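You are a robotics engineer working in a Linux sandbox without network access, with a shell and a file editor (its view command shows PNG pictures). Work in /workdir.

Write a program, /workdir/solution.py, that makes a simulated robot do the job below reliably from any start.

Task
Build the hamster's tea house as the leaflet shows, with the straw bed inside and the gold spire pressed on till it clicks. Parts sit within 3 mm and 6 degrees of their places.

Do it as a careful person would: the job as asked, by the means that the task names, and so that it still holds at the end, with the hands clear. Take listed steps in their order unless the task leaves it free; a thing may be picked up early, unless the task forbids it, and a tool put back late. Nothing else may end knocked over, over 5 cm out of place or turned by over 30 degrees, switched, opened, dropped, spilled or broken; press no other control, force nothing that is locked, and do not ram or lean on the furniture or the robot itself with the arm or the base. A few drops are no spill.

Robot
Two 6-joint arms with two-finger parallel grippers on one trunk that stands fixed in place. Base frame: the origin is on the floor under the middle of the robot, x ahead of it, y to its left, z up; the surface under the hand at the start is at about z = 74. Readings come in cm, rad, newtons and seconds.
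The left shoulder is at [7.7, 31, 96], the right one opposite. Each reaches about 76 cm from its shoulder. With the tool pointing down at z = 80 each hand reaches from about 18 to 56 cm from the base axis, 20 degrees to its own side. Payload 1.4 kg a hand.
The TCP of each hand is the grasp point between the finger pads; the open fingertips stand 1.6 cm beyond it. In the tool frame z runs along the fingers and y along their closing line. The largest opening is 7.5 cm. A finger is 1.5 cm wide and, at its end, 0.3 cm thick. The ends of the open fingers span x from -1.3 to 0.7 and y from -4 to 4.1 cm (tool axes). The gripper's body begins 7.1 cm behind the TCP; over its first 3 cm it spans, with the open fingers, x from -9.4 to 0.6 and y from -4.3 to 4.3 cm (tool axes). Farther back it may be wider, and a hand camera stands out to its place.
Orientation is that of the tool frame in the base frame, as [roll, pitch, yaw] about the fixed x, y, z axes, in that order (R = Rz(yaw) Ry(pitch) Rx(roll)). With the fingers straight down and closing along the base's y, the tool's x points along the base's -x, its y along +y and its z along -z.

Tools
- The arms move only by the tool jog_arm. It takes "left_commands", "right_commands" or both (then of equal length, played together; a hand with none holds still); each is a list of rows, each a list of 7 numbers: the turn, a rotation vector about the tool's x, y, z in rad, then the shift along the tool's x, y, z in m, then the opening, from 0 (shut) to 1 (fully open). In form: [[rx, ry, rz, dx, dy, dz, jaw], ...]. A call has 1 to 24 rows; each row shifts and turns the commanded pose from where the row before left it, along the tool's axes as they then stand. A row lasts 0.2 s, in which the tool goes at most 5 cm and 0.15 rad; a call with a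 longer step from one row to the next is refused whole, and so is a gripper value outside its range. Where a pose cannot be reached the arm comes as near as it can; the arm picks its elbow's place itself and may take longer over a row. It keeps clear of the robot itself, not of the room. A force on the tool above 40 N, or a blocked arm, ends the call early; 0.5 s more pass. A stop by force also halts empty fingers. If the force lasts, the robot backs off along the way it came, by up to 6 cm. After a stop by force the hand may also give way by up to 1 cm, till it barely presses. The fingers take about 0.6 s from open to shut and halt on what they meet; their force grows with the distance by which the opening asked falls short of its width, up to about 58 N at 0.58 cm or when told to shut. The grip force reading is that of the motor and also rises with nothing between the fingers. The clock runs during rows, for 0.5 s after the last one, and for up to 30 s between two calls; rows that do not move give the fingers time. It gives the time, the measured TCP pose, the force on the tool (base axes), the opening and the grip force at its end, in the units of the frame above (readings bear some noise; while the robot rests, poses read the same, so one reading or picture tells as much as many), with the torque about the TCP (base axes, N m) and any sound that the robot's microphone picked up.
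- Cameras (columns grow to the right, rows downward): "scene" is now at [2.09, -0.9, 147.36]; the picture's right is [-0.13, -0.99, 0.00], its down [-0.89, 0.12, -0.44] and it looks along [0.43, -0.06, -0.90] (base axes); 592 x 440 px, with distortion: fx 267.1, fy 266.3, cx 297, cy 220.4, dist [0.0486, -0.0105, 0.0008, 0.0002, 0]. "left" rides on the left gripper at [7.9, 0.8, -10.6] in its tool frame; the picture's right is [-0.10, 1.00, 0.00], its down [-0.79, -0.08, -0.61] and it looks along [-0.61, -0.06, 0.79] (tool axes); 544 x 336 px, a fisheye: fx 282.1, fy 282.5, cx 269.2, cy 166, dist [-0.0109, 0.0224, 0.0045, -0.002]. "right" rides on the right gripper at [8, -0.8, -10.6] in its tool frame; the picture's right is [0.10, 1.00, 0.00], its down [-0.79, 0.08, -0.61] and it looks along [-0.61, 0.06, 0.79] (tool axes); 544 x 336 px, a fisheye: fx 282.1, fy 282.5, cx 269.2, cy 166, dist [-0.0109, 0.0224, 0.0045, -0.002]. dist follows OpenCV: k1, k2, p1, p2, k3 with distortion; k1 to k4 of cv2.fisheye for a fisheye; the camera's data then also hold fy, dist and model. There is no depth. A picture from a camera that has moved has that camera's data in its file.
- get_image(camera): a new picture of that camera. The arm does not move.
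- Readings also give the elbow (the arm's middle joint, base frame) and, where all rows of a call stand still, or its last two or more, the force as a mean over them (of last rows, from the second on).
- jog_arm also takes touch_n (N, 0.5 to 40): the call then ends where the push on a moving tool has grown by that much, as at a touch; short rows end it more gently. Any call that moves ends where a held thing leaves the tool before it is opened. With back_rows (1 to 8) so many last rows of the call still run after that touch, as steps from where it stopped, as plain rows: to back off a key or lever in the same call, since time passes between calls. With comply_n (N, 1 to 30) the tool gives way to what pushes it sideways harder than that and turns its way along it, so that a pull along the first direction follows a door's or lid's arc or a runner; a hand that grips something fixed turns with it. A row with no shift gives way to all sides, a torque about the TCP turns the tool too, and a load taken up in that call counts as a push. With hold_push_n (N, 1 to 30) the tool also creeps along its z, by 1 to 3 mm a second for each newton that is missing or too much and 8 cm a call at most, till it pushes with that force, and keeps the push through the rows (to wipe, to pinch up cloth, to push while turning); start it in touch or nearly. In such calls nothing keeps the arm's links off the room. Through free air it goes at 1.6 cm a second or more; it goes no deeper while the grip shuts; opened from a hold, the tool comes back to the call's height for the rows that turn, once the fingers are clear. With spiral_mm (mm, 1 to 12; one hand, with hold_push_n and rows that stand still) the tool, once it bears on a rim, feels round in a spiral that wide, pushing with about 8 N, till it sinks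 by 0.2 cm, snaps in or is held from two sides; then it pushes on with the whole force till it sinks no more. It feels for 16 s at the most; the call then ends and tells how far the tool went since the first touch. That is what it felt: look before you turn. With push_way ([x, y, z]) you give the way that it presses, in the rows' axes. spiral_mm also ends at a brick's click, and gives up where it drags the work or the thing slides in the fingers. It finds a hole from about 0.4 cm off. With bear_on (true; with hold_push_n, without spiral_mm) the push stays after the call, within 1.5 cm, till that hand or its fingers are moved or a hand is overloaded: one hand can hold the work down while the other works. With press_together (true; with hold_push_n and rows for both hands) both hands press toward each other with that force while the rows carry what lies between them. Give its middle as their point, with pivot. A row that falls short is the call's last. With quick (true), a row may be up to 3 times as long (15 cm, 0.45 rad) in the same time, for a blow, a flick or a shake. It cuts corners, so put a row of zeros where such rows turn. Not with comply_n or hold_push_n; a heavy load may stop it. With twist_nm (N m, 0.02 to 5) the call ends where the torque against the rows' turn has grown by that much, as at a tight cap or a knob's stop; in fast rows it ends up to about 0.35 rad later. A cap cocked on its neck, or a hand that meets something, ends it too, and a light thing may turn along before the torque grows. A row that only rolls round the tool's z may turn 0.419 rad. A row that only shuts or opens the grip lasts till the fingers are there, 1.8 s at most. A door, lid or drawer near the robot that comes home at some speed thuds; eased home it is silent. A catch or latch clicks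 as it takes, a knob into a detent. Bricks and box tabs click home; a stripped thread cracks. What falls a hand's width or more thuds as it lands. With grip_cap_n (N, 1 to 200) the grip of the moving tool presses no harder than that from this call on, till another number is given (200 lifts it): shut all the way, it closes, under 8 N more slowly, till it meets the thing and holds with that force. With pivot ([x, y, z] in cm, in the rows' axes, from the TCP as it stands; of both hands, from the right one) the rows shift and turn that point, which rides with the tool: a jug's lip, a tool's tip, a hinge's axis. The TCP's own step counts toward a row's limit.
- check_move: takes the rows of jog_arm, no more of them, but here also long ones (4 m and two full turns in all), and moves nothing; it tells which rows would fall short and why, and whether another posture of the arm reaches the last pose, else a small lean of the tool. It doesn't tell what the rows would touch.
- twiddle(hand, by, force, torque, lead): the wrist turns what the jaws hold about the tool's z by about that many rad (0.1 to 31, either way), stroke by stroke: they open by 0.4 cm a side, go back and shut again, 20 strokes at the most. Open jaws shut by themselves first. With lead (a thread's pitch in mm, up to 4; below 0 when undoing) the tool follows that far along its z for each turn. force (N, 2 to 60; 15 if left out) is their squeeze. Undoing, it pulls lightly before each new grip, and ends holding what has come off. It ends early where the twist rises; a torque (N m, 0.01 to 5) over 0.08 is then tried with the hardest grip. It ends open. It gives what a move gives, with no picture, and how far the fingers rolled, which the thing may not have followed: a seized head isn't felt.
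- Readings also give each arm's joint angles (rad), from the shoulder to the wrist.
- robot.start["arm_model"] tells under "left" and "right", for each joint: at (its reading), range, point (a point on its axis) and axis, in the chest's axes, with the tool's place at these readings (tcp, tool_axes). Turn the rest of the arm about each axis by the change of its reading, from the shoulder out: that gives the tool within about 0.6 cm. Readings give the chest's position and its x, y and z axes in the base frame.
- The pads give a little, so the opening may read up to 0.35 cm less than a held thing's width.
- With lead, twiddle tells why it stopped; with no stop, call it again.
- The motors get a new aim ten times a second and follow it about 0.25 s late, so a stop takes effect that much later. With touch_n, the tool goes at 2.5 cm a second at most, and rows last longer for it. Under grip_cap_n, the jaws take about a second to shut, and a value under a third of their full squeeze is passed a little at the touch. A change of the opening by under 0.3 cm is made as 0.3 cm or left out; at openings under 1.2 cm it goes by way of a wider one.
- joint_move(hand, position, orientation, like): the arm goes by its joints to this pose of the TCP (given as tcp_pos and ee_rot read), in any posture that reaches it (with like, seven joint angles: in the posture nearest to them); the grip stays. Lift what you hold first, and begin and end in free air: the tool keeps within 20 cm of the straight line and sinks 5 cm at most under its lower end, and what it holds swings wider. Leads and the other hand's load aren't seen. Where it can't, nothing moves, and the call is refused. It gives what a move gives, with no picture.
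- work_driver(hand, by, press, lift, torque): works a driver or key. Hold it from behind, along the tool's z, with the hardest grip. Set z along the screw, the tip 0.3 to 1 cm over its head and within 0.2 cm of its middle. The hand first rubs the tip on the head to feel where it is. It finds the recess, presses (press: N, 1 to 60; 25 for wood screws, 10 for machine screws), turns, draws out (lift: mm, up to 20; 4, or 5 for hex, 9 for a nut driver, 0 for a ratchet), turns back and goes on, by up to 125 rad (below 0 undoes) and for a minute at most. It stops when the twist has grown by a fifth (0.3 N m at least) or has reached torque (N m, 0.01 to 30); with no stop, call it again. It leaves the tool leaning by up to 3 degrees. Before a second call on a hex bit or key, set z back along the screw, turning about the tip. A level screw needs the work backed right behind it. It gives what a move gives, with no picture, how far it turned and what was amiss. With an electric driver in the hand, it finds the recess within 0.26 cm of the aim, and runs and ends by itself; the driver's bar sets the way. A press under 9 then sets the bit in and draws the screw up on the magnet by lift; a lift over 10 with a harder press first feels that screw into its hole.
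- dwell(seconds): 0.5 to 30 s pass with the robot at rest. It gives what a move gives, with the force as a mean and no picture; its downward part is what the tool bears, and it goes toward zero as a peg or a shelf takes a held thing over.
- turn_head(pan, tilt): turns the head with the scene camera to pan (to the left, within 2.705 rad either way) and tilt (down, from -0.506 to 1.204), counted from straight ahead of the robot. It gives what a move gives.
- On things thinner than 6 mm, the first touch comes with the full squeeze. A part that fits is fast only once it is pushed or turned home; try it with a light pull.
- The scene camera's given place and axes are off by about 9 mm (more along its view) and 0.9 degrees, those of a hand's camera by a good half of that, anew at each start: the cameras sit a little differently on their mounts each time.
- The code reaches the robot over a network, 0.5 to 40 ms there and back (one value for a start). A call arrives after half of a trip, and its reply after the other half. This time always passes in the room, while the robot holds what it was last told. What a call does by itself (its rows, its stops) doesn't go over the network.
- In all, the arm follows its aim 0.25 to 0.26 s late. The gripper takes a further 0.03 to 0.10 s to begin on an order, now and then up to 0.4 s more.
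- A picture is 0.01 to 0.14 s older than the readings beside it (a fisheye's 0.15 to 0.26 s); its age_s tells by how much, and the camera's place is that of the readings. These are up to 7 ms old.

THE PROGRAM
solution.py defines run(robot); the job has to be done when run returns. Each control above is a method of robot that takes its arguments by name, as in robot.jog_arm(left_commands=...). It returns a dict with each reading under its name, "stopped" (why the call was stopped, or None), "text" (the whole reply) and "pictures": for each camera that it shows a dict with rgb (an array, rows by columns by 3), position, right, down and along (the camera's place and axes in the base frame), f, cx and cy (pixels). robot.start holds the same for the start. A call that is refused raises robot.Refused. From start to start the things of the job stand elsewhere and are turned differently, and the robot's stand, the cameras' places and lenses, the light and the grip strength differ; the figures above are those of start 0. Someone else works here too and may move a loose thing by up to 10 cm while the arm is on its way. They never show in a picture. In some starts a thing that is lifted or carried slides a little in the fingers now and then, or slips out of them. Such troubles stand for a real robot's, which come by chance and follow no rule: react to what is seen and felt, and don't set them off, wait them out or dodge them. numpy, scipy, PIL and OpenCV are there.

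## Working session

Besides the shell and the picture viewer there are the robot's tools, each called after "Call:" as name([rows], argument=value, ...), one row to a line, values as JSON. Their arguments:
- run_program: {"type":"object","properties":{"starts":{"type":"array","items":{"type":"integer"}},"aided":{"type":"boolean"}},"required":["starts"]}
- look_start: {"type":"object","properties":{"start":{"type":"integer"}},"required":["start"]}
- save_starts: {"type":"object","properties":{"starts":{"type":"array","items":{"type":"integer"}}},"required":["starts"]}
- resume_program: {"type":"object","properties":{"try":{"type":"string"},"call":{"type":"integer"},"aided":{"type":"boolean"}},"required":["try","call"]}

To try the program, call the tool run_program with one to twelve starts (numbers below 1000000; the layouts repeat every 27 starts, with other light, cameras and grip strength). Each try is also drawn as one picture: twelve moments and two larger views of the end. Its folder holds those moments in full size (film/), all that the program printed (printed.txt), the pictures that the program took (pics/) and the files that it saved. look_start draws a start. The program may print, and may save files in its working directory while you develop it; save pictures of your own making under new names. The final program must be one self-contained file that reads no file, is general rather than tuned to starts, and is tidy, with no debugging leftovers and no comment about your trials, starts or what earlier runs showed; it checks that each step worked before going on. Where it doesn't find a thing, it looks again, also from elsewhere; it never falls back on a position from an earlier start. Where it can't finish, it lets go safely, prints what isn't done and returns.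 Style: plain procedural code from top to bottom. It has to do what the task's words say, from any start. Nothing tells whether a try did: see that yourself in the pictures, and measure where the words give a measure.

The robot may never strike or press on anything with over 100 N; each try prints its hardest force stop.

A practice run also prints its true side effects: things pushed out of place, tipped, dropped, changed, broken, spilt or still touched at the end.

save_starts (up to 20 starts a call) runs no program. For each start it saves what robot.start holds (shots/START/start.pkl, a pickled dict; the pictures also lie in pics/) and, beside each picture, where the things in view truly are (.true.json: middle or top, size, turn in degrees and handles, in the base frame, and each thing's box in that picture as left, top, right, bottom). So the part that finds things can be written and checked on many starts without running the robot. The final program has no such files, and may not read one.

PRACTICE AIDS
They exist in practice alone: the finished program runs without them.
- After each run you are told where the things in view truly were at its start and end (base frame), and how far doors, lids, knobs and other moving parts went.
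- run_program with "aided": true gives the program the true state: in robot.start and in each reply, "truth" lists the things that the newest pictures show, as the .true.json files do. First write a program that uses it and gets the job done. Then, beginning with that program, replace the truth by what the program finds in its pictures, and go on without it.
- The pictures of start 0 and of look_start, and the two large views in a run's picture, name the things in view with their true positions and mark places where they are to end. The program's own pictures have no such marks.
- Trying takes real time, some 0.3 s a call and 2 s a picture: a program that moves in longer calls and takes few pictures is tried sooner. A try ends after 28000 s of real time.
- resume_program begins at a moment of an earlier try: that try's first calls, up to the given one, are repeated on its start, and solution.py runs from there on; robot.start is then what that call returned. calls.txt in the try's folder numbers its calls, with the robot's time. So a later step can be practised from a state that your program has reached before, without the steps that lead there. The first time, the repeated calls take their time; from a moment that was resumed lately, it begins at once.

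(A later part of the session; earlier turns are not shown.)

```bash
cd /workdir && ls && wc -l src/*.py && cat src/p1_geo.py src/p2_vis.py
```

```text
T.pkl
V.pkl
an10.py
an11.py
an12.py
an13.py
an14.py
an4.py
an5.py
an6.py
an7.py
an8.py
an9.py
b1.py
b2.py
b3.py
b4.py
b5.py
b6.py
b7.py
build.py
c1.py
e1.py
e2.py
e3.py
e4.py
e5.py
e6.py
ed.py
exlib.py
fake.py
head.py
kin.py
kin2.py
lab.py
last.py
lay.py
lg.sh
log.pkl
log.txt
mj.py
mkck.py
mod.py
mont.py
mot.py
off.py
ov.py
par.py
pics
plot.py
pr.py
reach.py
rect.py
runs
shots
show.py
sm.sh
solution.py
src
src_old1
start0
t1.py
t10.py
t11.py
t12.py
t13.py
t14.py
t15.py
t2.py
t3.py
t4.py
t5.py
t6.py
t7.py
t8.py
t9.py
tl.py
top.py
tri.py
v
vis.py
x1.py
x2.py
x3.py
x4.py
x5.py
zm.py
   70 src/dev.py
  100 src/p1_geo.py
  335 src/p2_vis.py
  160 src/p3_kit.py
  240 src/p4_arm.py
  320 src/p5_plan.py
  260 src/p6_see.py
  117 src/p7_pick.py
  181 src/p8_place.py
  146 src/p9_job.py
 1929 total
"""Builds the hamster's tea house.

Lengths are in cm. The board's frame has its origin on the mat under the middle of the house's floor, x away from
the robot and z up. Cameras and parts are located by fitting the edges of the kit's solids to the pictures.
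"""
import cv2
import numpy as np
from scipy.ndimage import gaussian_filter1d
from scipy.spatial import ConvexHull
from scipy.spatial.distance import cdist
from scipy.spatial.transform import Rotation

X, Y, Z = np.eye(3)
DOWN = np.diag([-1.0, 1, -1])
S = {}  # the robot, its arms and what is known of the things on the table


# ---------------------------------------------------------------- turns and the arms' geometry

def rotm(turn):
    angle = np.linalg.norm(turn) + 1e-12
    x, y, z = np.asarray(turn) / angle
    cross = np.array([[0, -z, y], [z, 0, -x], [-y, x, 0]])
    return np.eye(3) + np.sin(angle) * cross + (1 - np.cos(angle)) * cross @ cross


def rotv(R):
    return Rotation.from_matrix(R).as_rotvec()


def rx(a):
    return np.array([[1, 0, 0], [0, np.cos(a), -np.sin(a)], [0, np.sin(a), np.cos(a)]])


def ry(a):
    return np.array([[np.cos(a), 0, np.sin(a)], [0, 1, 0], [-np.sin(a), 0, np.cos(a)]])


def rz(a):
    return np.array([[np.cos(a), -np.sin(a), 0], [np.sin(a), np.cos(a), 0], [0, 0, 1]])


def unit(vector):
    return vector / (np.linalg.norm(vector) + 1e-12)


def degrees_between(a, b):
    return np.degrees(np.arccos(np.clip(unit(a) @ unit(b), -1, 1)))


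def chain(outer, inner):
    """The pose (R, t) that is `inner` in the frame of `outer`."""
    return outer[0] @ inner[0], inner[1] @ outer[0].T + outer[1]


def undo(pose):
    return pose[0].T, -pose[0].T @ pose[1]


def lifted(pose, height):
    return pose[0], pose[1] + height * Z


UPPER, FORE, CRANK, WRIST, TIP = 26.4, np.hypot(24.5, 6), np.arctan2(6, 24.5), 7.4, np.array([4.4, 0, 16.63])
Q_LOW = np.array([-2.5, -1.5, 0.45, -1.53, -1.5, -2.05])
Q_HIGH = np.array([2.5, 2.05, 3.0, 1.53, 1.5, 2.05])


def links(q):
    """Shoulder, elbow, the two wrist joints and the TCP from the arm's foot, with the wrist's and the tool's axes."""
    pan = rz(q[0])
    shoulder = 2 * pan[:, 0]
    elbow = shoulder + UPPER * pan @ ry(q[1])[:, 2]
    pitch_joint = elbow + FORE * pan @ ry(q[1] + q[2] - CRANK)[:, 2]
    wrist = pan @ ry(q[1] + q[2] + q[3] - np.pi)
    yaw_joint = pitch_joint - WRIST * wrist[:, 2]
    R = wrist @ rx(q[4]) @ rz(q[5]) @ DOWN
    return shoulder, elbow, pitch_joint, yaw_joint, yaw_joint + R @ TIP, wrist, R


def forward(q):
    *_, t, _, R = links(q)
    return R, t


def inverse(R, t):
    """Joint angles for a tool pose, or for many, and how much farther the arm could stretch."""
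    x, y, z = (t - R @ TIP).T
    pan, turn = np.arctan2(y, x), (R @ DOWN).T
    ahead, aside = np.cos(pan) * turn[:, 0] + np.sin(pan) * turn[:, 1], np.cos(pan) * turn[:, 1] - np.sin(pan) * turn[:, 0]
    pitch = np.arctan2(ahead[2], turn[2, 2])
    out, up = np.hypot(x, y) - 2 + WRIST * np.sin(pitch), z + WRIST * np.cos(pitch)
    span = np.hypot(out, up)
    elbow = np.arccos(np.clip((span ** 2 - UPPER ** 2 - FORE ** 2) / (2 * UPPER * FORE), -1, 1))
    lean = np.arctan2(out, up) - np.arctan2(FORE * np.sin(elbow), UPPER + FORE * np.cos(elbow))
    q = [pan, lean, elbow + CRANK, pitch + np.pi - lean - elbow - CRANK,
         -np.arcsin(np.clip(aside[2], -1, 1)), np.arctan2(aside[0], aside[1])]
    return np.array(q).T, UPPER + FORE - span


# ---------------------------------------------------------------- solids and rays

ANY, GREEN, WOOD, RED, DARK, GREY, GOLD, STRAW, BROWN, MOSS, WHITE, HAND = range(12)


def box(x0, x1, y0, y1, z0, z1):
    return np.array([[x, y, z] for x in (x0, x1) for y in (y0, y1) for z in (z0, z1)], float)


def stack(*levels, at=(0, 0)):
    """Corners of a solid with rectangular sections (half x, half y, z)."""
    return np.array([[at[0] + i * a, at[1] + j * b, z] for a, b, z in levels for i in (-1, 1) for j in (-1, 1)], float)


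def lathe(*levels, at=(0, 0), n=16):
    """Corners of a solid with round sections (radius, z)."""
    turn = (np.arange(n) + 0.5) * 2 * np.pi / n
    return np.array([[at[0] + r * np.cos(a), at[1] + r * np.sin(a), z] for r, z in levels for a in turn])


def shape(pieces):
    """Planes and edges of convex pieces (corners, colour); a colour may be given per axis."""
    planes, colours, edges, sides, first = [], [], [], [], 0
    for corners, colour in pieces:
        hull = ConvexHull(corners)
        eq = hull.equations
        face = np.argmax(np.abs(eq[:, None] - eq[None]).max(2) < 1e-4, axis=1)
        own = eq[np.unique(face)]
        planes.append(own)
        colours.append(np.broadcast_to(colour, 3)[np.abs(own[:, :3]).argmax(1)])
        for i, near in enumerate(hull.neighbors):
            for k, j in enumerate(near):
                if face[i] < face[j]:
                    edges.append(np.delete(hull.simplices[i], k) + first)
                    sides.append([eq[i, :3], eq[j, :3]])
        first += len(corners)
    return dict(points=np.vstack([corners for corners, _ in pieces]), edges=np.array(edges), sides=np.array(sides),
                planes=planes, colours=colours, faces=np.vstack(planes), first=np.cumsum([0] + [len(p) for p in planes[:-1]]),
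                lo=np.array([c.min(0) for c, _ in pieces]), hi=np.array([c.max(0) for c, _ in pieces]))


def outside(model, points):
    """How far at least each point lies outside a model."""
    beyond = points @ model['faces'][:, :3].T + model['faces'][:, 3]
    return np.maximum.reduceat(beyond, model['first'], axis=1).min(1)


def skin(model, spacing):
    """Points spread over a model's edges and faces."""
    points = [np.linspace(a, b, int(np.linalg.norm(b - a) / spacing) + 2) for a, b in model['points'][model['edges']]]
    for lo, hi, planes in zip(model['lo'], model['hi'], model['planes']):
        grid = np.meshgrid(*[np.linspace(a, b, int((b - a) / spacing) + 2) for a, b in zip(lo, hi)])
        grid = np.stack(grid, -1).reshape(-1, 3)
        depth = (grid @ planes[:, :3].T + planes[:, 3]).max(1)
        points.append(grid[(depth < 1e-6) & (depth > -0.7 * spacing)])
    points = np.vstack(points)
    return points[np.unique(np.round(points / (0.6 * spacing)), axis=0, return_index=True)[1]]


def node(R=None, t=(0, 0, 0), model=None, parent=None):
    """A thing or a camera with its pose, in the board's frame or in its parent's."""
    return dict(R=np.eye(3) if R is None else np.array(R), t=np.array(t, float), model=model, parent=parent)


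def world(thing):
    own = thing['R'], thing['t']
    return own if thing['parent'] is None else chain(world(thing['parent']), own)


def attach(thing, parent):
    """Makes a thing ride on another, or on none, without moving it."""
    thing['R'], thing['t'] = world(thing) if parent is None else chain(undo(world(parent)), world(thing))
    thing['parent'] = parent


def slab(eye, rays, lo, hi):
    """Which rays pass through which boxes."""
    with np.errstate(divide='ignore', invalid='ignore'):
        a, b = (lo - eye)[None] / rays[:, None], (hi - eye)[None] / rays[:, None]
    return np.maximum(np.minimum(a, b).max(2), 0) <= np.maximum(a, b).min(2)


def cast(things, eye, rays):
    """Distance, colour, normal and thing's number of what each ray meets first."""
    far, colour = np.full(len(rays), 1e3), np.zeros(len(rays), int)
    normal, which = np.zeros((len(rays), 3)), np.full(len(rays), -1)
    for number, thing in enumerate(things):
        R, t = world(thing)
        m, e, d = thing['model'], (eye - t) @ R, rays @ R
        near = np.flatnonzero(slab(e, d, m['lo'].min(0)[None], m['hi'].max(0)[None])[:, 0])
        through = slab(e, d[near], m['lo'], m['hi'])
        for k in np.flatnonzero(through.any(0)):
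            i, planes = near[through[:, k]], m['planes'][k]
            slope = d[i] @ planes[:, :3].T + 1e-12
            reach = -(planes[:, :3] @ e + planes[:, 3]) / slope
            enter = np.where(slope < 0, reach, -1e9)
            face, dist = enter.argmax(1), enter.max(1)
            hit = (dist > 0) & (dist <= np.where(slope > 0, reach, 1e9).min(1)) & (dist < far[i])
            i, face = i[hit], face[hit]
            far[i], colour[i], which[i] = dist[hit], m['colours'][k][face], number
            normal[i] = planes[face, :3] @ R.T
    return far, colour, normal, which


# ---------------------------------------------------------------- cameras and colours

def bend(lens, angle):
    """Picture radius, in focal lengths, of a ray at this angle from the camera's axis."""
    k = lens['dist']
    if lens['model'] == 'fisheye':
        return angle * (1 + k[0] * angle ** 2 + k[1] * angle ** 4 + k[2] * angle ** 6 + k[3] * angle ** 8)
    r = np.tan(np.minimum(angle, 1.1))
    return r * (1 + k[0] * r ** 2 + k[1] * r ** 4)


def project(view, points):
    R, t = world(view)
    local, lens = (points - t) @ R, view['lens']
    r = np.hypot(local[..., 0], local[..., 1]) + 1e-9
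    scale = bend(lens, np.minimum(np.arctan2(r, local[..., 2]), 1.5)) / r
    return local[..., :2] * scale[..., None] * [lens['f'], lens['fy']] + [lens['cx'], lens['cy']]


def rays_of(view, pixels):
    lens = view['lens']
    flat = (np.asarray(pixels, float) - [lens['cx'], lens['cy']]) / [lens['f'], lens['fy']]
    r = np.hypot(flat[..., 0], flat[..., 1]) + 1e-9
    table = np.linspace(0, 1.5 if lens['model'] == 'fisheye' else 1.1, 600)
    angle = np.interp(r, bend(lens, table), table)
    local = np.concatenate([flat * (np.sin(angle) / r)[..., None], np.cos(angle)[..., None]], -1)
    return local @ world(view)[0].T


def inside(view, pixels, margin=3):
    rows, columns = view['rgb'].shape[:2]
    return ((pixels >= margin) & (pixels <= [columns - 1 - margin, rows - 1 - margin])).all(-1)


def lookup(image, pixels):
    pixels = pixels.astype(np.float32)
    return cv2.remap(image, pixels[..., 0], pixels[..., 1], cv2.INTER_LINEAR, borderMode=cv2.BORDER_REPLICATE)


def ramp(value, zero, one):
    return np.clip((value - zero) / (one - zero), 0, 1)


def colour_maps(rgb):
    """How well each pixel fits each of the kit's colours, from 0 to 1."""
    r, g, b = np.moveaxis(cv2.GaussianBlur(rgb, (0, 0), 0.7), 2, 0)
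    warm, blue, light = np.log((r + 8) / (g + 8)), np.log((b + 8) / (g + 8)), np.maximum(r, g)
    maps = np.zeros((HAND + 1,) + r.shape, np.float32)
    maps[GREEN] = ramp(warm, -0.07, -0.18) * ramp(blue, -0.62, -0.45)
    maps[WOOD] = ramp(warm, -0.06, 0.03) * ramp(warm, 0.62, 0.42) * ramp(blue, -0.12, -0.25) * ramp(light, 35, 75)
    maps[RED] = ramp(warm, 0.5, 0.9)
    maps[DARK] = ramp(light, 100, 45) * (1 - maps[GREEN])
    maps[GREY] = ramp(np.abs(warm - 0.04), 0.25, 0.13) * ramp(np.abs(blue), 0.35, 0.2) * ramp(light, 190, 150)
    maps[GOLD] = ramp(blue, -0.6, -0.95) * ramp(warm, 0.1, 0.2) * ramp(warm, 0.8, 0.6)
    maps[STRAW] = ramp(blue, -0.45, -0.65) * ramp(warm + 0.35 * blue, -0.04, -0.12) * ramp(warm, -0.25, -0.12)
    maps[BROWN] = ramp(warm, 0.3, 0.5) * ramp(warm, 1.2, 0.9)
    maps[MOSS] = ramp(warm, -0.15, -0.35) * ramp(blue, -0.35, -0.55)
    maps[WHITE] = ramp(blue, -0.22, -0.12) * ramp(light, 100, 140)
    maps[HAND] = ramp(light, 105, 70) * ramp(warm, -0.25, -0.1) * ramp(warm, 0.7, 0.5)
    return maps


# ---------------------------------------------------------------- fitting edges

def outline(view, things, wanted, spacing=4.0):
    """Points on the visible edges of the wanted things, with their normals in the picture and the colours beside them."""
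    eye, parts = world(view)[1], []
    for number, thing in enumerate(things):
        if not any(thing is w for w in wanted):
            continue
        R, t = world(thing)
        m = thing['model']
        a, b = (m['points'][m['edges'][:, k]] @ R.T + t for k in (0, 1))
        facing = np.einsum('ekc,ec->ek', m['sides'] @ R.T, eye - a) > 0
        sharp = (m['sides'][:, 0] * m['sides'][:, 1]).sum(1) < 0.88
        seen = np.flatnonzero(facing.any(1) & (sharp | ~facing.all(1)))
        curve = project(view, a[seen, None] + (b - a)[seen, None] * np.linspace(0, 1, 5)[:, None])
        length = np.linalg.norm(np.diff(curve, axis=1), axis=2).sum(1)
        count = np.where(length > 1.5, np.clip(np.round(length / spacing), 1, 60), 0).astype(int)
        edge = np.repeat(seen, count)
        share = (np.arange(count.sum()) - np.repeat(np.cumsum(count) - count, count) + 0.5) / np.repeat(count, count)
        parts.append((a[edge] + (b - a)[edge] * share[:, None], (b - a)[edge], np.full(len(edge), number), edge, share))
    point, along, number, edge, share = (np.concatenate(column) for column in zip(*parts))
    pixel = project(view, point)
    tangent = project(view, point + along * 1e-3) - pixel
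    tangent /= np.linalg.norm(tangent, axis=1)[:, None] + 1e-12
    lines = dict(point=point, number=number, edge=edge, share=share, pixel=pixel, normal=tangent[:, ::-1] * [1, -1])
    lines = {key: value[inside(view, pixel, 4)] for key, value in lines.items()}
    steps = np.array([-0.4, 0.4, -1.8, 1.8, -4.5, 4.5])
    probes = lines['pixel'][:, None] + lines['normal'][:, None] * steps[:, None]
    far, colour, normal, which = cast(things, eye, rays_of(view, probes.reshape(-1, 2)))
    far, colour, which = (v.reshape(-1, 6) for v in (far, colour, which))
    normal = normal.reshape(-1, 6, 3)
    depth = np.linalg.norm(lines['point'] - eye, axis=1)[:, None]
    own = (which[:, :2] == lines['number'][:, None]) & (np.abs(far[:, :2] - depth) < 0.25 + 0.01 * depth)
    differ = ((colour[:, 0] != colour[:, 1]) | ((normal[:, 0] * normal[:, 1]).sum(1) < 0.88)
              | (np.abs(far[:, 0] - far[:, 1]) > 0.5))
    keep = own.any(1) & (far[:, :2] > depth - 0.6).all(1) & differ & (colour[:, :2] == colour[:, 2:4]).all(1)
    keep &= (colour != HAND).all(1) | (own & (colour[:, :2] == HAND)).any(1)
    lines['colour'] = colour[:, :2]
    return {key: value[keep] for key, value in lines.items()}


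def edge_scores(view, lines, reach):
    """For each line, how much each half-pixel step along it looks like its edge, and the edge's finer place there."""
    steps = np.arange(-2 * reach - 4, 2 * reach + 5) / 2
    normal = lines['normal'][:, None]
    pixels = lines['pixel'][:, None] + normal * steps[:, None]
    profile = sum(lookup(view['rgb'], pixels + normal[..., ::-1] * [k, -k]) for k in (-1, 0, 1)) / 3
    profile = gaussian_filter1d(profile, 1.0, axis=1)
    slope = np.linalg.norm(profile[:, 2:] - profile[:, :-2], axis=2)
    before, here, after = slope[:, 2:-4], slope[:, 3:-3], slope[:, 4:-2]
    finer = steps[4:-4] + 0.25 * np.clip((before - after) / np.minimum(before - 2 * here + after, -1e-6), -1, 1)
    strength = ramp(here / (profile[:, 4:-4].max(2) + 25), 0.03, 0.16) * (here >= before) * (here > after)
    change = np.zeros_like(here)
    for colour in range(1, HAND + 1):
        for side, sign in ((0, 1), (1, -1)):
            i = np.flatnonzero(lines['colour'][:, side] == colour)
            if len(i):
                fits = lookup(view['maps'][colour], pixels[i])
                change[i] += sign * (fits[:, :-8] - fits[:, 8:])
    change[(lines['colour'] != ANY).all(1)] *= 0.65
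    change[lines['colour'][:, 0] == lines['colour'][:, 1]] = 0.15
    return strength * np.clip(change, 0, 1) * inside(view, pixels[:, 4:-4], 2), finer


def leeway(shift, turn):
    """The spread of a pose that may be off by so many cm and degrees along each axis."""
    return np.diag(np.r_[np.broadcast_to(shift, 3), np.radians(np.broadcast_to(turn, 3))])


def loosen(thing, spread, pivot):
    """Lets a fit move a thing within a spread round a pivot, both given in its parent's frame."""
    thing['prior'], thing['step'] = (thing['R'], thing['t'], np.array(pivot, float), spread), np.zeros(6)
    thing['cover'] = spread @ spread.T
    return thing


def set_step(thing, step):
    R, t, pivot, spread = thing['prior']
    move = spread @ step
    turn = rotm(move[3:])
    thing['step'], thing['R'], thing['t'] = step, turn @ R, pivot + turn @ (t - pivot) + move[:3]


def carries(carrier, thing):
    return thing is not None and (thing is carrier or carries(carrier, thing['parent']))


def line_slopes(view, things, lines, free):
    """How far each line's edge moves in the picture for a step of each free thing."""
    pull = np.stack([((project(view, lines['point'] + 1e-3 * axis) - lines['pixel']) * lines['normal']).sum(1)
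                     for axis in np.eye(3)], 1) * 1e3
    blocks = []
    for mover in free:
        R, t = world(mover['parent'] or node())
        _, _, pivot, spread = mover['prior']
        sign = np.array([carries(mover, thing) for thing in things], float)[lines['number']] - carries(mover, view)
        lever = lines['point'] - t - R @ (pivot + spread[:3] @ mover['step'])
        blocks.append(sign[:, None] * np.hstack([pull @ R, np.cross(lever, pull) @ R]) @ spread)
    return np.hstack(blocks)


def gather(jobs, free, reach, spacing):
    """Edge evidence of all jobs (view, things in it, things to use)."""
    found = []
    for job, (view, things, wanted) in enumerate(jobs):
        lines = outline(view, things, wanted, spacing)
        if len(lines['point']):
            lines['score'], lines['finer'] = edge_scores(view, lines, reach)
            lines['slopes'] = line_slopes(view, things, lines, free)
            lines['job'] = np.full(len(lines['point']), job)
            found.append(lines)
    return {key: np.concatenate([lines[key] for lines in found]) for key in found[0]} if found else None


def search(lines, start, reach):
    """The step that brings most lines onto edges, by narrowing random trials."""
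    dice = np.random.default_rng(0)
    pick = dice.permutation(np.flatnonzero(lines['colour'][:, 0] != lines['colour'][:, 1]))[:500]
    if len(pick) < 6:
        return np.zeros_like(start)
    slopes, rows = lines['slopes'][pick], np.arange(len(pick))
    size = len(start)
    mean = np.zeros(size)
    cover = np.linalg.inv(np.eye(size) + slopes.T @ slopes / len(pick) / (0.45 * reach) ** 2)
    for blur in np.geomspace(max(reach / 5, 1.5), 1.0, 6):
        smooth = np.pad(gaussian_filter1d(lines['score'][pick], 2 * blur, axis=1, mode='constant'), ((0, 0), (1, 1)))
        smooth = np.minimum(smooth * 5 * blur, 1)
        trials = mean + dice.standard_normal((900, size)) @ np.linalg.cholesky(cover + 1e-9 * np.eye(size)).T
        at = np.clip(np.round(2 * (trials @ slopes.T + reach)) + 1, 0, smooth.shape[1] - 1).astype(int)
        merit = smooth[rows, at].mean(1) - 0.004 * ((trials + start) ** 2).sum(1)
        best = trials[np.argsort(-merit)[:45]]
        mean, cover = best.mean(0), 1.2 * np.cov(best.T) + 0.03 * cover
    return mean


def settle(lines, start, step, widths):
    """Weighted least squares onto the nearest good edge of each line."""
    slopes, rows = lines['slopes'], np.arange(len(lines['slopes']))
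    for width in widths:
        miss = lines['finer'] - (slopes @ step)[:, None]
        weight = lines['score'] / (1 + (miss / width) ** 2) ** 2
        best = weight.argmax(1)
        weight = weight[rows, best] / max(width, 0.8) ** 2
        firm = slopes.T @ (slopes * weight[:, None]) + np.eye(len(start))
        step = np.linalg.solve(firm, slopes.T @ (weight * lines['finer'][rows, best]) - start)
    lines['miss'] = lines['finer'][rows, best] - slopes @ step
    lines['weight'] = weight
    lines['met'] = (lines['score'][rows, best] > 0.2) & (np.abs(lines['miss']) < 1.2)
    lines['clear'] = lines['colour'][:, 0] != lines['colour'][:, 1]
    return step, firm


def fit(jobs, free, reach=12, spacing=4.0):
    """Moves the free things till the models' edges lie on the pictures'. Gives the lines of the last round."""
    lines = None
    for span in [r for r in (reach, reach // 2) if r > 5] + [4, 3]:
        lines = gather(jobs, free, span, spacing if span < 5 else 1.5 * spacing)
        if lines is None:
            break
        start = np.concatenate([thing['step'] for thing in free])
        step = search(lines, start, span) if span > 5 else np.zeros_like(start)
        step, firm = settle(lines, start, step, (2.5, 2, 1.5, 1.5) if span > 3 else (1.2, 1.0, 0.8, 0.8))
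        cover = np.linalg.inv(firm)
        for k, thing in enumerate(free):
            set_step(thing, (start + step)[6 * k:6 * k + 6])
            thing['cover'] = thing['prior'][3] @ cover[6 * k:6 * k + 6, 6 * k:6 * k + 6] @ thing['prior'][3].T
    return lines
```

```bash
cd /workdir && cat src/p3_kit.py src/p4_arm.py
```

```text
# ---------------------------------------------------------------- the kit

SIGNS = (-1, 1)
MAT, TABLE_TOP, MAT_HEIGHT = (15.0, 39.0), -1.7, 75.7
POST_HOLDERS = [(11.8, 18 + 5.8 * k, 1.0) for k in range(4)]
PAPER_HOLDER, DOOR_HOLDER = (5.2, 30, 0), (-0.8, 21.5, 0)
WINDOW_HOLDERS, RAIL_HOLDERS = [(-8.2, 22.5, 0), (-8.2, 33.5, 0)], [(-2.5, -32.5, 0), (-8, -32.5, 0)]
FRONT, MIDDLE, BACK, SIDE, VERANDA, DECK = -2.7, 1.5, 5.7, 5.4, -6.7, 1.2


def hole(half, z, at):
    return stack((half, half, z - 0.01), (half, half, z + 0.003), at=at), DARK


def board_model():
    """The mat with the floor's jig and the parts' holders."""
    pieces = [(box(-MAT[0], MAT[0], -MAT[1], MAT[1], TABLE_TOP, 0), GREEN)]
    slots = ([(at, 4.2, 0.24) for at in (PAPER_HOLDER, DOOR_HOLDER)] + [(at, 2.5, 0.24) for at in WINDOW_HOLDERS]
             + [(at, 2.3, 0.35) for at in RAIL_HOLDERS])
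    for s in SIGNS:
        pieces += [(box(s * 7.76, s * 8.94, -2.4, 2.4, 0, 1), WOOD), (box(-2.4, 2.4, s * 7.66, s * 8.84, 0, 1), WOOD)]
        for (x, y, _), half, gap in slots:
            pieces.append((box(x + s * gap, x + s * (gap + 0.5), y - half, y + half, 0, 1.07), WOOD))
    for at in POST_HOLDERS:
        pieces += [(stack((1.3, 1.3, 0), (1.3, 1.3, 0.96), at=at), WOOD), hole(0.5, 0.96, at)]
    return shape(pieces)


def floor_model():
    pieces = [(box(-7.7, 7.7, -7.6, 7.6, 0, DECK), (DARK, DARK, WOOD))]
    for s in SIGNS:
        pieces += [hole(0.51, DECK, (x, s * SIDE)) for x in (FRONT, BACK)]
        pieces += [hole(0.32, DECK, (VERANDA, s * y)) for y in (3.3, 6.7)]
        pieces += [(box(MIDDLE + s * 2.3, MIDDLE + s * 2.7, -3.3, 3.3, DECK, 1.5), WOOD),
                   (box(MIDDLE - 2.3, MIDDLE + 2.3, s * 2.9, s * 3.3, DECK, 1.5), WOOD)]
    return shape(pieces)


def post_model():
    """A post stands on its shoulder, at z = 0."""
    corner = np.vstack([box(0.23, 0.9, 0.23, 0.9, 0, 6.9), box(0.37, 0.9, 0.37, 0.9, 6.9, 7.2)[1::2]])
    return shape([(corner * [i, j, 1], RED) for i in SIGNS for j in SIGNS]
                 + [(stack((0.5, 0.5, 0), (0.5, 0.5, 6.9), (0.36, 0.36, 7.2)), (ANY, ANY, RED)),
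                    (lathe((0.3, 7.2), (0.3, 8.05), (0.18, 8.2)), WOOD),
                    (stack((0.46, 0.46, 0), (0.46, 0.46, -0.8), (0.3, 0.3, -1)), WOOD)])


def wall_model(half):
    return shape([(box(-0.18, 0.18, -half, half, 0, 7.1), (WOOD, BROWN, BROWN))])


def rail_model():
    return shape([(box(-0.3, 0.3, -2.3, 2.3, 2.83, 3.6), RED), (box(-0.18, 0.18, -1.4, 1.4, 1.7, 2.1), RED)]
                 + [(stack((0.3, 0.3, 0), (0.3, 0.3, 2.83), at=(0, 1.7 * s)), RED) for s in SIGNS])


def wide_roof_model():
    return shape([(stack((6.9, 8.1, 0), (6.9, 8.1, 0.4), (5.4, 6.6, 1.2)), GREY),
                  (stack((2, 2, 1.2), (2, 2, 2.6), (1.8, 1.8, 2.9)), WOOD)]
                 + [(lathe((0.36, 1.19), (0.36, 1.203), at=(4.2 * i, SIDE * j), n=8), DARK) for i in SIGNS for j in SIGNS])


def storey_model():
    walls = [(box(2.04, 2.5, -2.5, 2.5, 0, 3.6) @ rz(k * np.pi / 2), RED) for k in range(4)]
    panes = [(box(2.49, 2.51, s * 0.14, s * 1.57, 0.88, 2.72) @ rz(k * np.pi / 2), ANY) for k in range(4) for s in SIGNS]
    return shape(walls + panes)


def top_roof_model():
    return shape([(stack((1.8, 1.8, 0), (2, 2, 0.2), (2, 2, 0.8)), ANY),
                  (stack((4.2, 4.2, 0.8), (4.2, 4.2, 1.1), (1.08, 1.08, 2.8)), GREY),
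                  (lathe((0.92, 2.8), (0.92, 4.2)), RED), (lathe((0.31, 4.2), (0.31, 4.95), (0.2, 5.1)), WOOD)])


def spire_model():
    return shape([(lathe((0.75, 0), (0.75, 1.15), (0.43, 2.16), (0.03, 3.2)), GOLD)])


def bed_model():
    return shape([(box(-1.73, 1.73, -2.8, 2.8, 0.22, 1.2), STRAW), (stack((2, 2.6, 0), (2.2, 2.8, 0.22)), ANY)]
                 + [(box(1.73 * s, 2.22 * s, -2.8, 2.8, 0.22, 1.2), MOSS) for s in SIGNS])


def holds_of(grips):
    """All ways for the tool to point at the grips: its turns in the part's frame, with each grip's point, width and dislike."""
    holds = []
    for point, axis, width, dislike in grips:
        for closing in (axis, -axis):
            for angle in np.radians(np.arange(0, 360, 7.5)):
                along = rotm(closing * angle) @ (X if axis[2] else -Z)
                holds.append((np.array([np.cross(closing, along), closing, along]).T, point, width, dislike))
    return [np.array(column, float) for column in zip(*holds)]


def kind(name, model, colour, turns, bites, grips, rests, holders=(), entry=0.0, rocks=0.0, pins=0.0):
    """A sort of part, which looks alike in so many turns about its z and meets a seat first at its own height `entry`.
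    A grip is a point, a closing axis, a width and a dislike; the fingertips reach beyond the point by one of the bites.
    A rest is a way to lie on the table, with its number of like turns. Holders are seats where it can wait.
    Let go at a tilt of up to `rocks`, it settles upright. Beside its seat's mouth, `pins` may stand this high."""
    lo, hi = model['lo'].min(0), model['hi'].max(0)
    return dict(name=name, model=model, colour=colour, turns=turns, bites=bites, holds=holds_of(grips), rests=rests,
                holders=[(np.eye(3), np.array(at, float)) for at in holders], entry=entry * Z, rocks=rocks, pins=pins,
                skin=skin(model, 0.8), sole=skin(model, np.linalg.norm(hi - lo) / 28),
                middle=(lo + hi) / 2, radius=np.linalg.norm(hi - lo) / 2, span=hi[:2].max())


def wall_kind(half):
    grips = [((0, y, 6.2), X, 0.36, abs(y) / 5) for y in np.linspace(1.7 - half, half - 1.7, 5)]
    return kind('wall', wall_model(half), WOOD, 2, (1.2,), grips, [(LYING, 1)],
                [PAPER_HOLDER, DOOR_HOLDER] + WINDOW_HOLDERS, pins=1.0)


UPRIGHT, LYING = np.eye(3), ry(np.pi / 2)
POST_HOLES = [(BACK, -SIDE, DECK), (FRONT, -SIDE, DECK), (BACK, SIDE, DECK), (FRONT, SIDE, DECK)]
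BED = kind('bed', bed_model(), STRAW, 2, (0.45, 0.3, 0.15),
           [((0, y, 1.0), X, 4.4, abs(y) / 2) for y in (0, -1.1, 1.1, -2, 2)]
           + [((x, 0, 1.0), Y, 5.6, abs(x) / 2) for x in (0, -0.8, 0.8, -1.5, 1.5)], [(UPRIGHT, 2)])
POST = kind('post', post_model(), RED, 4, (1.5, 0.6), [((0, 0, 5.4), axis, 1.8, 0) for axis in (X, Y)], [(LYING, 1)],
            POST_HOLDERS + POST_HOLES, entry=-1.0)
LONG_WALL, SHORT_WALL = wall_kind(4.85), wall_kind(3.65)
RAIL = kind('railing', rail_model(), RED, 2, (1.0, 0.6), [((0, 0, 3.2), X, 0.6, 0), ((0, 0, 3.2), Y, 4.6, 2)], [(LYING, 1)],
            RAIL_HOLDERS)
WIDE_ROOF = kind('wide roof', wide_roof_model(), GREY, 2, (0.7, 0.5, 0.3), [((0, 0, 2.3), axis, 4.0, 0) for axis in (X, Y)],
                 [(UPRIGHT, 2)], entry=0.65)
STOREY = kind('storey', storey_model(), RED, 4, (1.2, 0.6), [((0, 0, 2.2), axis, 5.0, 0) for axis in (X, Y)],
              [(UPRIGHT, 4), (LYING, 1)], rocks=0.26)
TOP_ROOF = kind('pointed roof', top_roof_model(), GREY, 4, (0.6, 0.45, 0.3),
                [((0, 0, 3.7), rz(k * np.pi / 8)[0], 1.8, 0) for k in range(8)], [(UPRIGHT, 4)])
SPIRE = kind('spire', spire_model(), GOLD, 12, (0.55, 0.4, 0.25),
             [((0, 0, 0.9), rz(k * np.pi / 6)[1], 1.5, 0) for k in range(6)] + [((0, 0, 1.6), Z, 3.2, 5)],
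             [(UPRIGHT, 12), (LYING, 1), (ry(1.88), 1)], rocks=0.26)

TABLE = shape([(box(-19, 62, -70, 60, -5, TABLE_TOP), ANY)])
ROOM_WALL = shape([(box(-80, 80, -90, -67, -2, 90), ANY)])
LEAFLET = shape([(np.array([[x + k, y, z] for y in (-21.2, 21.2) for x, z in ((0, 0), (15.1, 26)) for k in (0, 0.3)]), WHITE)])
HOUSE = shape([(box(FRONT - 1, BACK + 1, -SIDE - 1, SIDE + 1, 0, 18), ANY), (box(-7, MIDDLE + 6.9, -8.1, 8.1, 0, 9), ANY)])
PLATFORM = shape([(box(-30, 17.7, -43, 43, 50, 91.5), ANY)])  # in the robot's frame, with the margin that it keeps


def leaflet_space(half):
    """The space that the leaning leaflet and its stand take up."""
    return shape([(np.array([[x, y, z] for y in (-half, half) for x, z in ((-0.6, 0), (14.5, 27), (25, 27), (25, 0))]), ANY)])


def finger_model(*levels, side):
    """A finger from sections (front x, back x, thickness, z) in the tool's frame, with the jaws shut."""
    sections = [[[x, 0, z], [back, 0, z], [x, side * thick, z], [back, side * thick / 2, z]] for x, back, thick, z in levels]
    return shape([(np.array(a + b), HAND) for a, b in zip(sections, sections[1:])])


FINGER_END = 1.55
FINGERS = [finger_model((0.58, -0.68, 0.27, FINGER_END), (0.74, -2.8, 0.63, -1.41), (1.05, -5.1, 1.82, -5.1), side=s)
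           for s in SIGNS]
KNUCKLES = [finger_model((1, -7, 1.9, -5.1), (1, -9.2, 2.3, -5.8), (1, -9.2, 2.3, -6.7), side=s) for s in SIGNS]
WEB = finger_model((-1, -2.1, 0.8, -0.1), (-2, -3.7, 1.4, -1.8), (-3, -5.4, 2, -3), (-4, -9.3, 2.6, -4.5), (-4, -9.3, 2.6, -5.5), side=1)
PALM = shape([(box(-9.3, 0.6, -4.3, 4.3, -8.7, -6.7), HAND), (lathe((3, -8.7), (3, -19), at=(-4.4, 0), n=8), HAND)])
FINGER_SKIN = np.vstack([skin(FINGERS[1], 0.5), skin(KNUCKLES[1], 1.2), skin(WEB, 0.9)])
PALM_SKIN = skin(PALM, 1.5)


# ---------------------------------------------------------------- where the hands truly are

FRICTION = np.array([10, 24, 19, 18, 16, 16]) * 1e-3  # how far a joint trails its command
PLAY = np.array([3.5, 3, 3, 1, 1, 1]) * 1e-3  # how far a link trails its motor
# An arm's faults: joint offsets, the place of its foot, the tool's turn and shift, and the sag of four joints.
FAULTS = np.r_[[0.04] * 6, [1.5] * 3, [0.01] * 3, [0.3] * 3, [0.015] * 4]
DRIFT = np.r_[[0.003] * 6, [0.04] * 3, [0.002] * 3, [0.03] * 3, [0] * 4]


class Trouble(Exception):
    """A step has not worked."""


def read_pose(reply, name):
    return Rotation.from_euler('xyz', reply[name + '_ee_rot']).as_matrix(), np.array(reply[name + '_tcp_pos'], float)


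def camera_pose(picture):
    axes = np.array([picture['right'], picture['down'], picture['along']]).T
    return Rotation.from_matrix(axes).as_matrix(), np.array(picture['position'], float)


def new_arm(start, name, side):
    foot = np.array([6, 30 * side, 96.0])
    R, t = read_pose(start, name)
    q = inverse(R, t - foot)[0]
    tool = node()
    return dict(name=name, side=side, foot=foot, q=q, motor=q, aim=(R, t - foot), push=np.zeros(6), jaw=1.0, held=None,
                anchored=False, opening=7.5, lag=np.array([FRICTION, FRICTION]), stick=1.3 * np.array([FRICTION, FRICTION]),
                fault=np.zeros(19), doubt=np.diag(FAULTS ** 2), tool=tool, seen_at=q,
                eye=node(*chain(undo((R, t)), camera_pose(start['pictures'][name])), parent=tool),
                fingers=[node(model=m, parent=tool) for m in FINGERS],
                body=[node(model=m, parent=tool) for m in KNUCKLES + [PALM]])


def other(arm):
    return S['arms'][arm is S['arms'][0]]


def bending(q, fault):
    _, lean, elbow, wrist, swing, _ = q.T
    fore, pitch, none = np.sin(lean + elbow - CRANK), lean + elbow + wrist, 0 * lean
    levers = [none, np.sin(lean) + 0.7 * fore, fore, np.sin(pitch), np.sin(swing) * np.cos(pitch), none]
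    return fault[:6] + np.array(levers).T * [0, *fault[15:], 0]


def tool_pose(arm, q, fault=None):
    """The tool's pose in the board's frame at these joint readings."""
    fault = arm['fault'] if fault is None else fault
    R, t = forward(q + bending(q, fault))
    return R @ rotm(fault[9:12]), arm['foot'] + fault[6:9] + t + R @ fault[12:15]


def joints_for(arm, pose):
    """The joint readings that put the tool in a pose, and the room (about cm) that is left to the arm's limits."""
    fault = arm['fault']
    R = pose[0] @ rotm(-fault[9:12])
    bent, stretch = inverse(R, pose[1] - R @ fault[12:15] - arm['foot'] - fault[6:9])
    q = bent - bending(bent - bending(bent, fault), fault)
    return q, np.minimum(stretch, 20 * np.minimum(q - Q_LOW, Q_HIGH - q).min(-1))


def difference(goal, pose, point=np.zeros(3)):
    """The shift of a point of the tool, and the turn, that lead from a pose to the goal."""
    return np.r_[goal[1] - pose[1] + (goal[0] - pose[0]) @ point, rotv(goal[0] @ pose[0].T)]


def uncertainty(arm):
    """How the tool's pose depends on the faults, the faults' covariance after the last moves, and the pose's."""
    q, fault = arm['q'], arm['fault']
    pose = tool_pose(arm, q)
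    slopes = np.array([difference(tool_pose(arm, q, fault + 1e-4 * axis), pose) for axis in np.eye(19)]).T * 1e4
    doubt = arm['doubt'] + np.diag(DRIFT ** 2) * np.clip(np.abs(q - arm['seen_at']).max() * 5, 0.3, 1.5)
    return slopes, doubt, slopes @ doubt @ slopes.T


def learn(arm):
    """Takes the tool's pose, as just fitted to a picture, into the estimate of the arm's faults (a Kalman step)."""
    slopes, doubt, expected = uncertainty(arm)
    gain = doubt @ slopes.T @ np.linalg.inv(expected)
    for _ in range(3):
        arm['fault'] = arm['fault'] + gain @ difference(world(arm['tool']), tool_pose(arm, arm['q']))
    arm['doubt'] = doubt - gain @ slopes @ doubt + gain @ arm['tool']['cover'] @ gain.T
    arm['seen_at'] = arm['q']


def take_readings(reply):
    S['reply'] = reply
    for arm in S['arms']:
        R, t = read_pose(reply, arm['name'])
        arm['motor'] = inverse(R, t - arm['foot'])[0]
        arm['q'] = np.clip(arm['q'], arm['motor'] - PLAY, arm['motor'] + PLAY)
        arm['tool']['R'], arm['tool']['t'] = tool_pose(arm, arm['q'])
        arm['gap'] = reply[arm['name'] + '_finger_gap']
        for piece, side in zip(arm['fingers'] + arm['body'], SIGNS * 2):
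            piece['t'] = side * arm['gap'] / 2 * Y


# ---------------------------------------------------------------- moving the arms

def holding(arm):
    return -0.45 < arm['gap'] - arm['width'] < 0.25 and arm['gap'] > 0.12


def anchor(arm):
    """Sets the commanded pose to where the arm is. After that it is known, as rows only ever add to it."""
    R, t = arm['aim'] = forward(arm['motor'])
    arm['push'] = np.zeros(6)
    try:
        take_readings(S['robot'].joint_move(hand=arm['name'], position=(t + arm['foot']).tolist(),
                                            orientation=Rotation.from_matrix(R).as_euler('xyz').tolist(),
                                            like=list(S['reply'][arm['name'] + '_joint angles'])))
        arm['anchored'] = True
    except S['robot'].Refused:
        arm['anchored'] = False


def command(arm, targets, **options):
    """Sends joint targets, a row or more for each. Tells whether they were all played."""
    rows = []
    R0, t0 = arm['aim']
    for q in targets:
        R, t = forward(np.clip(q, Q_LOW, Q_HIGH))
        count = int(max(np.linalg.norm(rotv(R0.T @ R)) / 0.145, np.linalg.norm(t - t0) / 4.8)) + 1
        for left in range(count, 0, -1):  # the robot takes rows to four decimals
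            turn, shift = np.round(rotv(R0.T @ R) / left, 4), np.round((t - t0) @ R0 / left / 100, 4)
            rows.append([*turn.tolist(), *shift.tolist(), float(arm['jaw'])])
            R0, t0 = R0 @ rotm(turn), t0 + R0 @ shift * 100
    for first in range(0, len(rows), 24):
        reply = S['robot'].jog_arm(**{arm['name'] + '_commands': rows[first:first + 24]}, **options)
        take_readings(reply)
        S['heard'] += str(reply.get('heard'))
        if reply['stopped'] or 'out of reach' in reply['text']:
            log('STOP', arm['name'], reply['stopped'], [l for l in reply['text'].split('\n') if 'reach' in l])  #D
            anchor(arm)
            break
    else:
        arm['aim'] = R0, t0
    if arm['held'] is not None and not holding(arm):
        raise Trouble('the %s has slipped from the fingers' % arm['held']['kind']['name'])
    return arm['aim'][1] is t0


def lag_for(arm, step):
    return np.sign(step) * np.where(step > 0, arm['lag'][1], arm['lag'][0])


def follow(arm, path):
    """Runs through a path of joint readings, each joint led by as much as it trails."""
    targets, last, lead, run_up = [], arm['q'], np.zeros(6), np.zeros(6)
    for q in path:
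        step = q - last
        run_up = np.where(step * run_up > 0, run_up + step, step)
        lead = np.where(np.abs(run_up) > 2e-3, lag_for(arm, step), 0)
        targets.append(q + lead)
        last = q
    if not command(arm, targets + targets[-1:] * 2 + [path[-1]]):
        return False
    for j in np.flatnonzero(np.abs(run_up) > 0.03):
        way = int(run_up[j] > 0)
        trailed = (targets[-1][j] - arm['q'][j]) * np.sign(run_up[j])
        arm['lag'][way, j] += 0.4 * (np.clip(trailed, 0.3 * FRICTION[j], 1.7 * FRICTION[j]) - arm['lag'][way, j])
    arm['push'] = np.zeros(6)
    log(arm['name'], 'follow', len(path), 'dq', ((arm['q'] - path[-1]) * 1e3).round(), 't', arm['tool']['t'].round(2))  #D
    return True


def rest(arm, rows=2):
    """Takes the strain off the joints, so that they stand still."""
    arm['push'] = np.zeros(6)
    return command(arm, [arm['motor']] * rows)


def set_jaws(arm, opening, **options):
    arm['jaw'] = min(opening / 7.5, 1.0)
    arm['push'] = np.zeros(6)
    command(arm, [arm['motor']] * (5 if opening else 11), **options)


def joint_slopes(arm, point):
    """How a point of the tool shifts, and how the tool turns, with each joint."""
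    pose = tool_pose(arm, arm['q'])
    return np.array([difference(tool_pose(arm, arm['q'] + 1e-4 * axis), pose, point) for axis in np.eye(6)]).T * 1e4


def joint_step(arm, goal, point, slack):
    """The step of as few and as light joints as will bring a point of the tool within slack of the goal.
    Slack is sideways (cm), along the shoulder's arc (cm of height), in lean and in yaw (degrees)."""
    pose, slopes = tool_pose(arm, arm['q']), joint_slopes(arm, point)
    scale = np.diag([slack[0], slack[0], 0, *np.radians([slack[2], slack[2], slack[3]])])
    scale[:, 2] = slopes[:, 1] / slopes[2, 1] * slack[1]
    slopes, miss = np.linalg.solve(scale, slopes), np.linalg.solve(scale, difference(goal, pose, point))
    step = np.zeros(6)
    if np.abs(miss).max() > 1:
        for joints in ([1], [3, 4], [3, 4, 5], [1, 3, 4, 5], [0, 1, 3, 4, 5], [1, 2, 3, 4, 5], [0, 1, 2, 3, 4, 5]):
            step[:] = 0
            step[joints] = np.linalg.lstsq(slopes[:, joints], miss, rcond=None)[0]
            if np.abs(miss - slopes @ step).max() < 0.75:
                break
        effect = np.abs(slopes * step).max(0)
        step[effect < min(0.4, effect.max())] = 0
    log('    miss', miss.round(1), 'step', (step * 1e3).round(), 'push', (arm['push'] * 1e3).round())  #D
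    return step


def nudge(arm, step, hardest):
    """Commands a small step. A joint that friction has held back gets pushed a little harder each time."""
    way = np.sign(step)
    push = np.where(way == np.sign(arm['push']), np.abs(arm['push']) + 2e-3, 0.8 * np.abs(lag_for(arm, step)))
    arm['push'] = way * np.minimum(push, hardest * FRICTION)
    if not command(arm, [np.where(way == 0, arm['motor'], arm['q'] + step + arm['push'])] * 2):
        raise Trouble('the arm was stopped')


def tap(arm, step):
    """Moves joints by a small step with a short pulse, which ends before a joint that breaks free can run on."""
    before, way = arm['motor'], np.sign(step)
    step = np.abs(arm['q'] + step + way * PLAY - before) * np.abs(way)
    step *= 0.014 / max(step.max(), 0.014)
    sides = (way > 0).astype(int), np.arange(6)
    arm['push'] = np.zeros(6)
    if not command(arm, [before + way * (arm['stick'][sides] + step / 0.5), before]):
        raise Trouble('the arm was stopped')
    short = np.clip(step - way * (arm['motor'] - before), -0.006, 0.006) * np.abs(way)
    arm['stick'][sides] = np.clip(arm['stick'][sides] + 0.8 * short, 0.5 * FRICTION, 3 * FRICTION)


def trim(arm, goal, point, slack, tries=12):
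    """Brings a point of the tool to rest within slack of the goal, in free air."""
    for _ in range(tries):
        step = joint_step(arm, goal, point, slack)
        if not step.any():
            return True
        if np.abs(step).max() < 0.03:
            tap(arm, step)
        elif not follow(arm, [arm['q'] + step * share for share in (0.4, 0.8, 1)]):
            raise Trouble('the arm was stopped')
    return False
```

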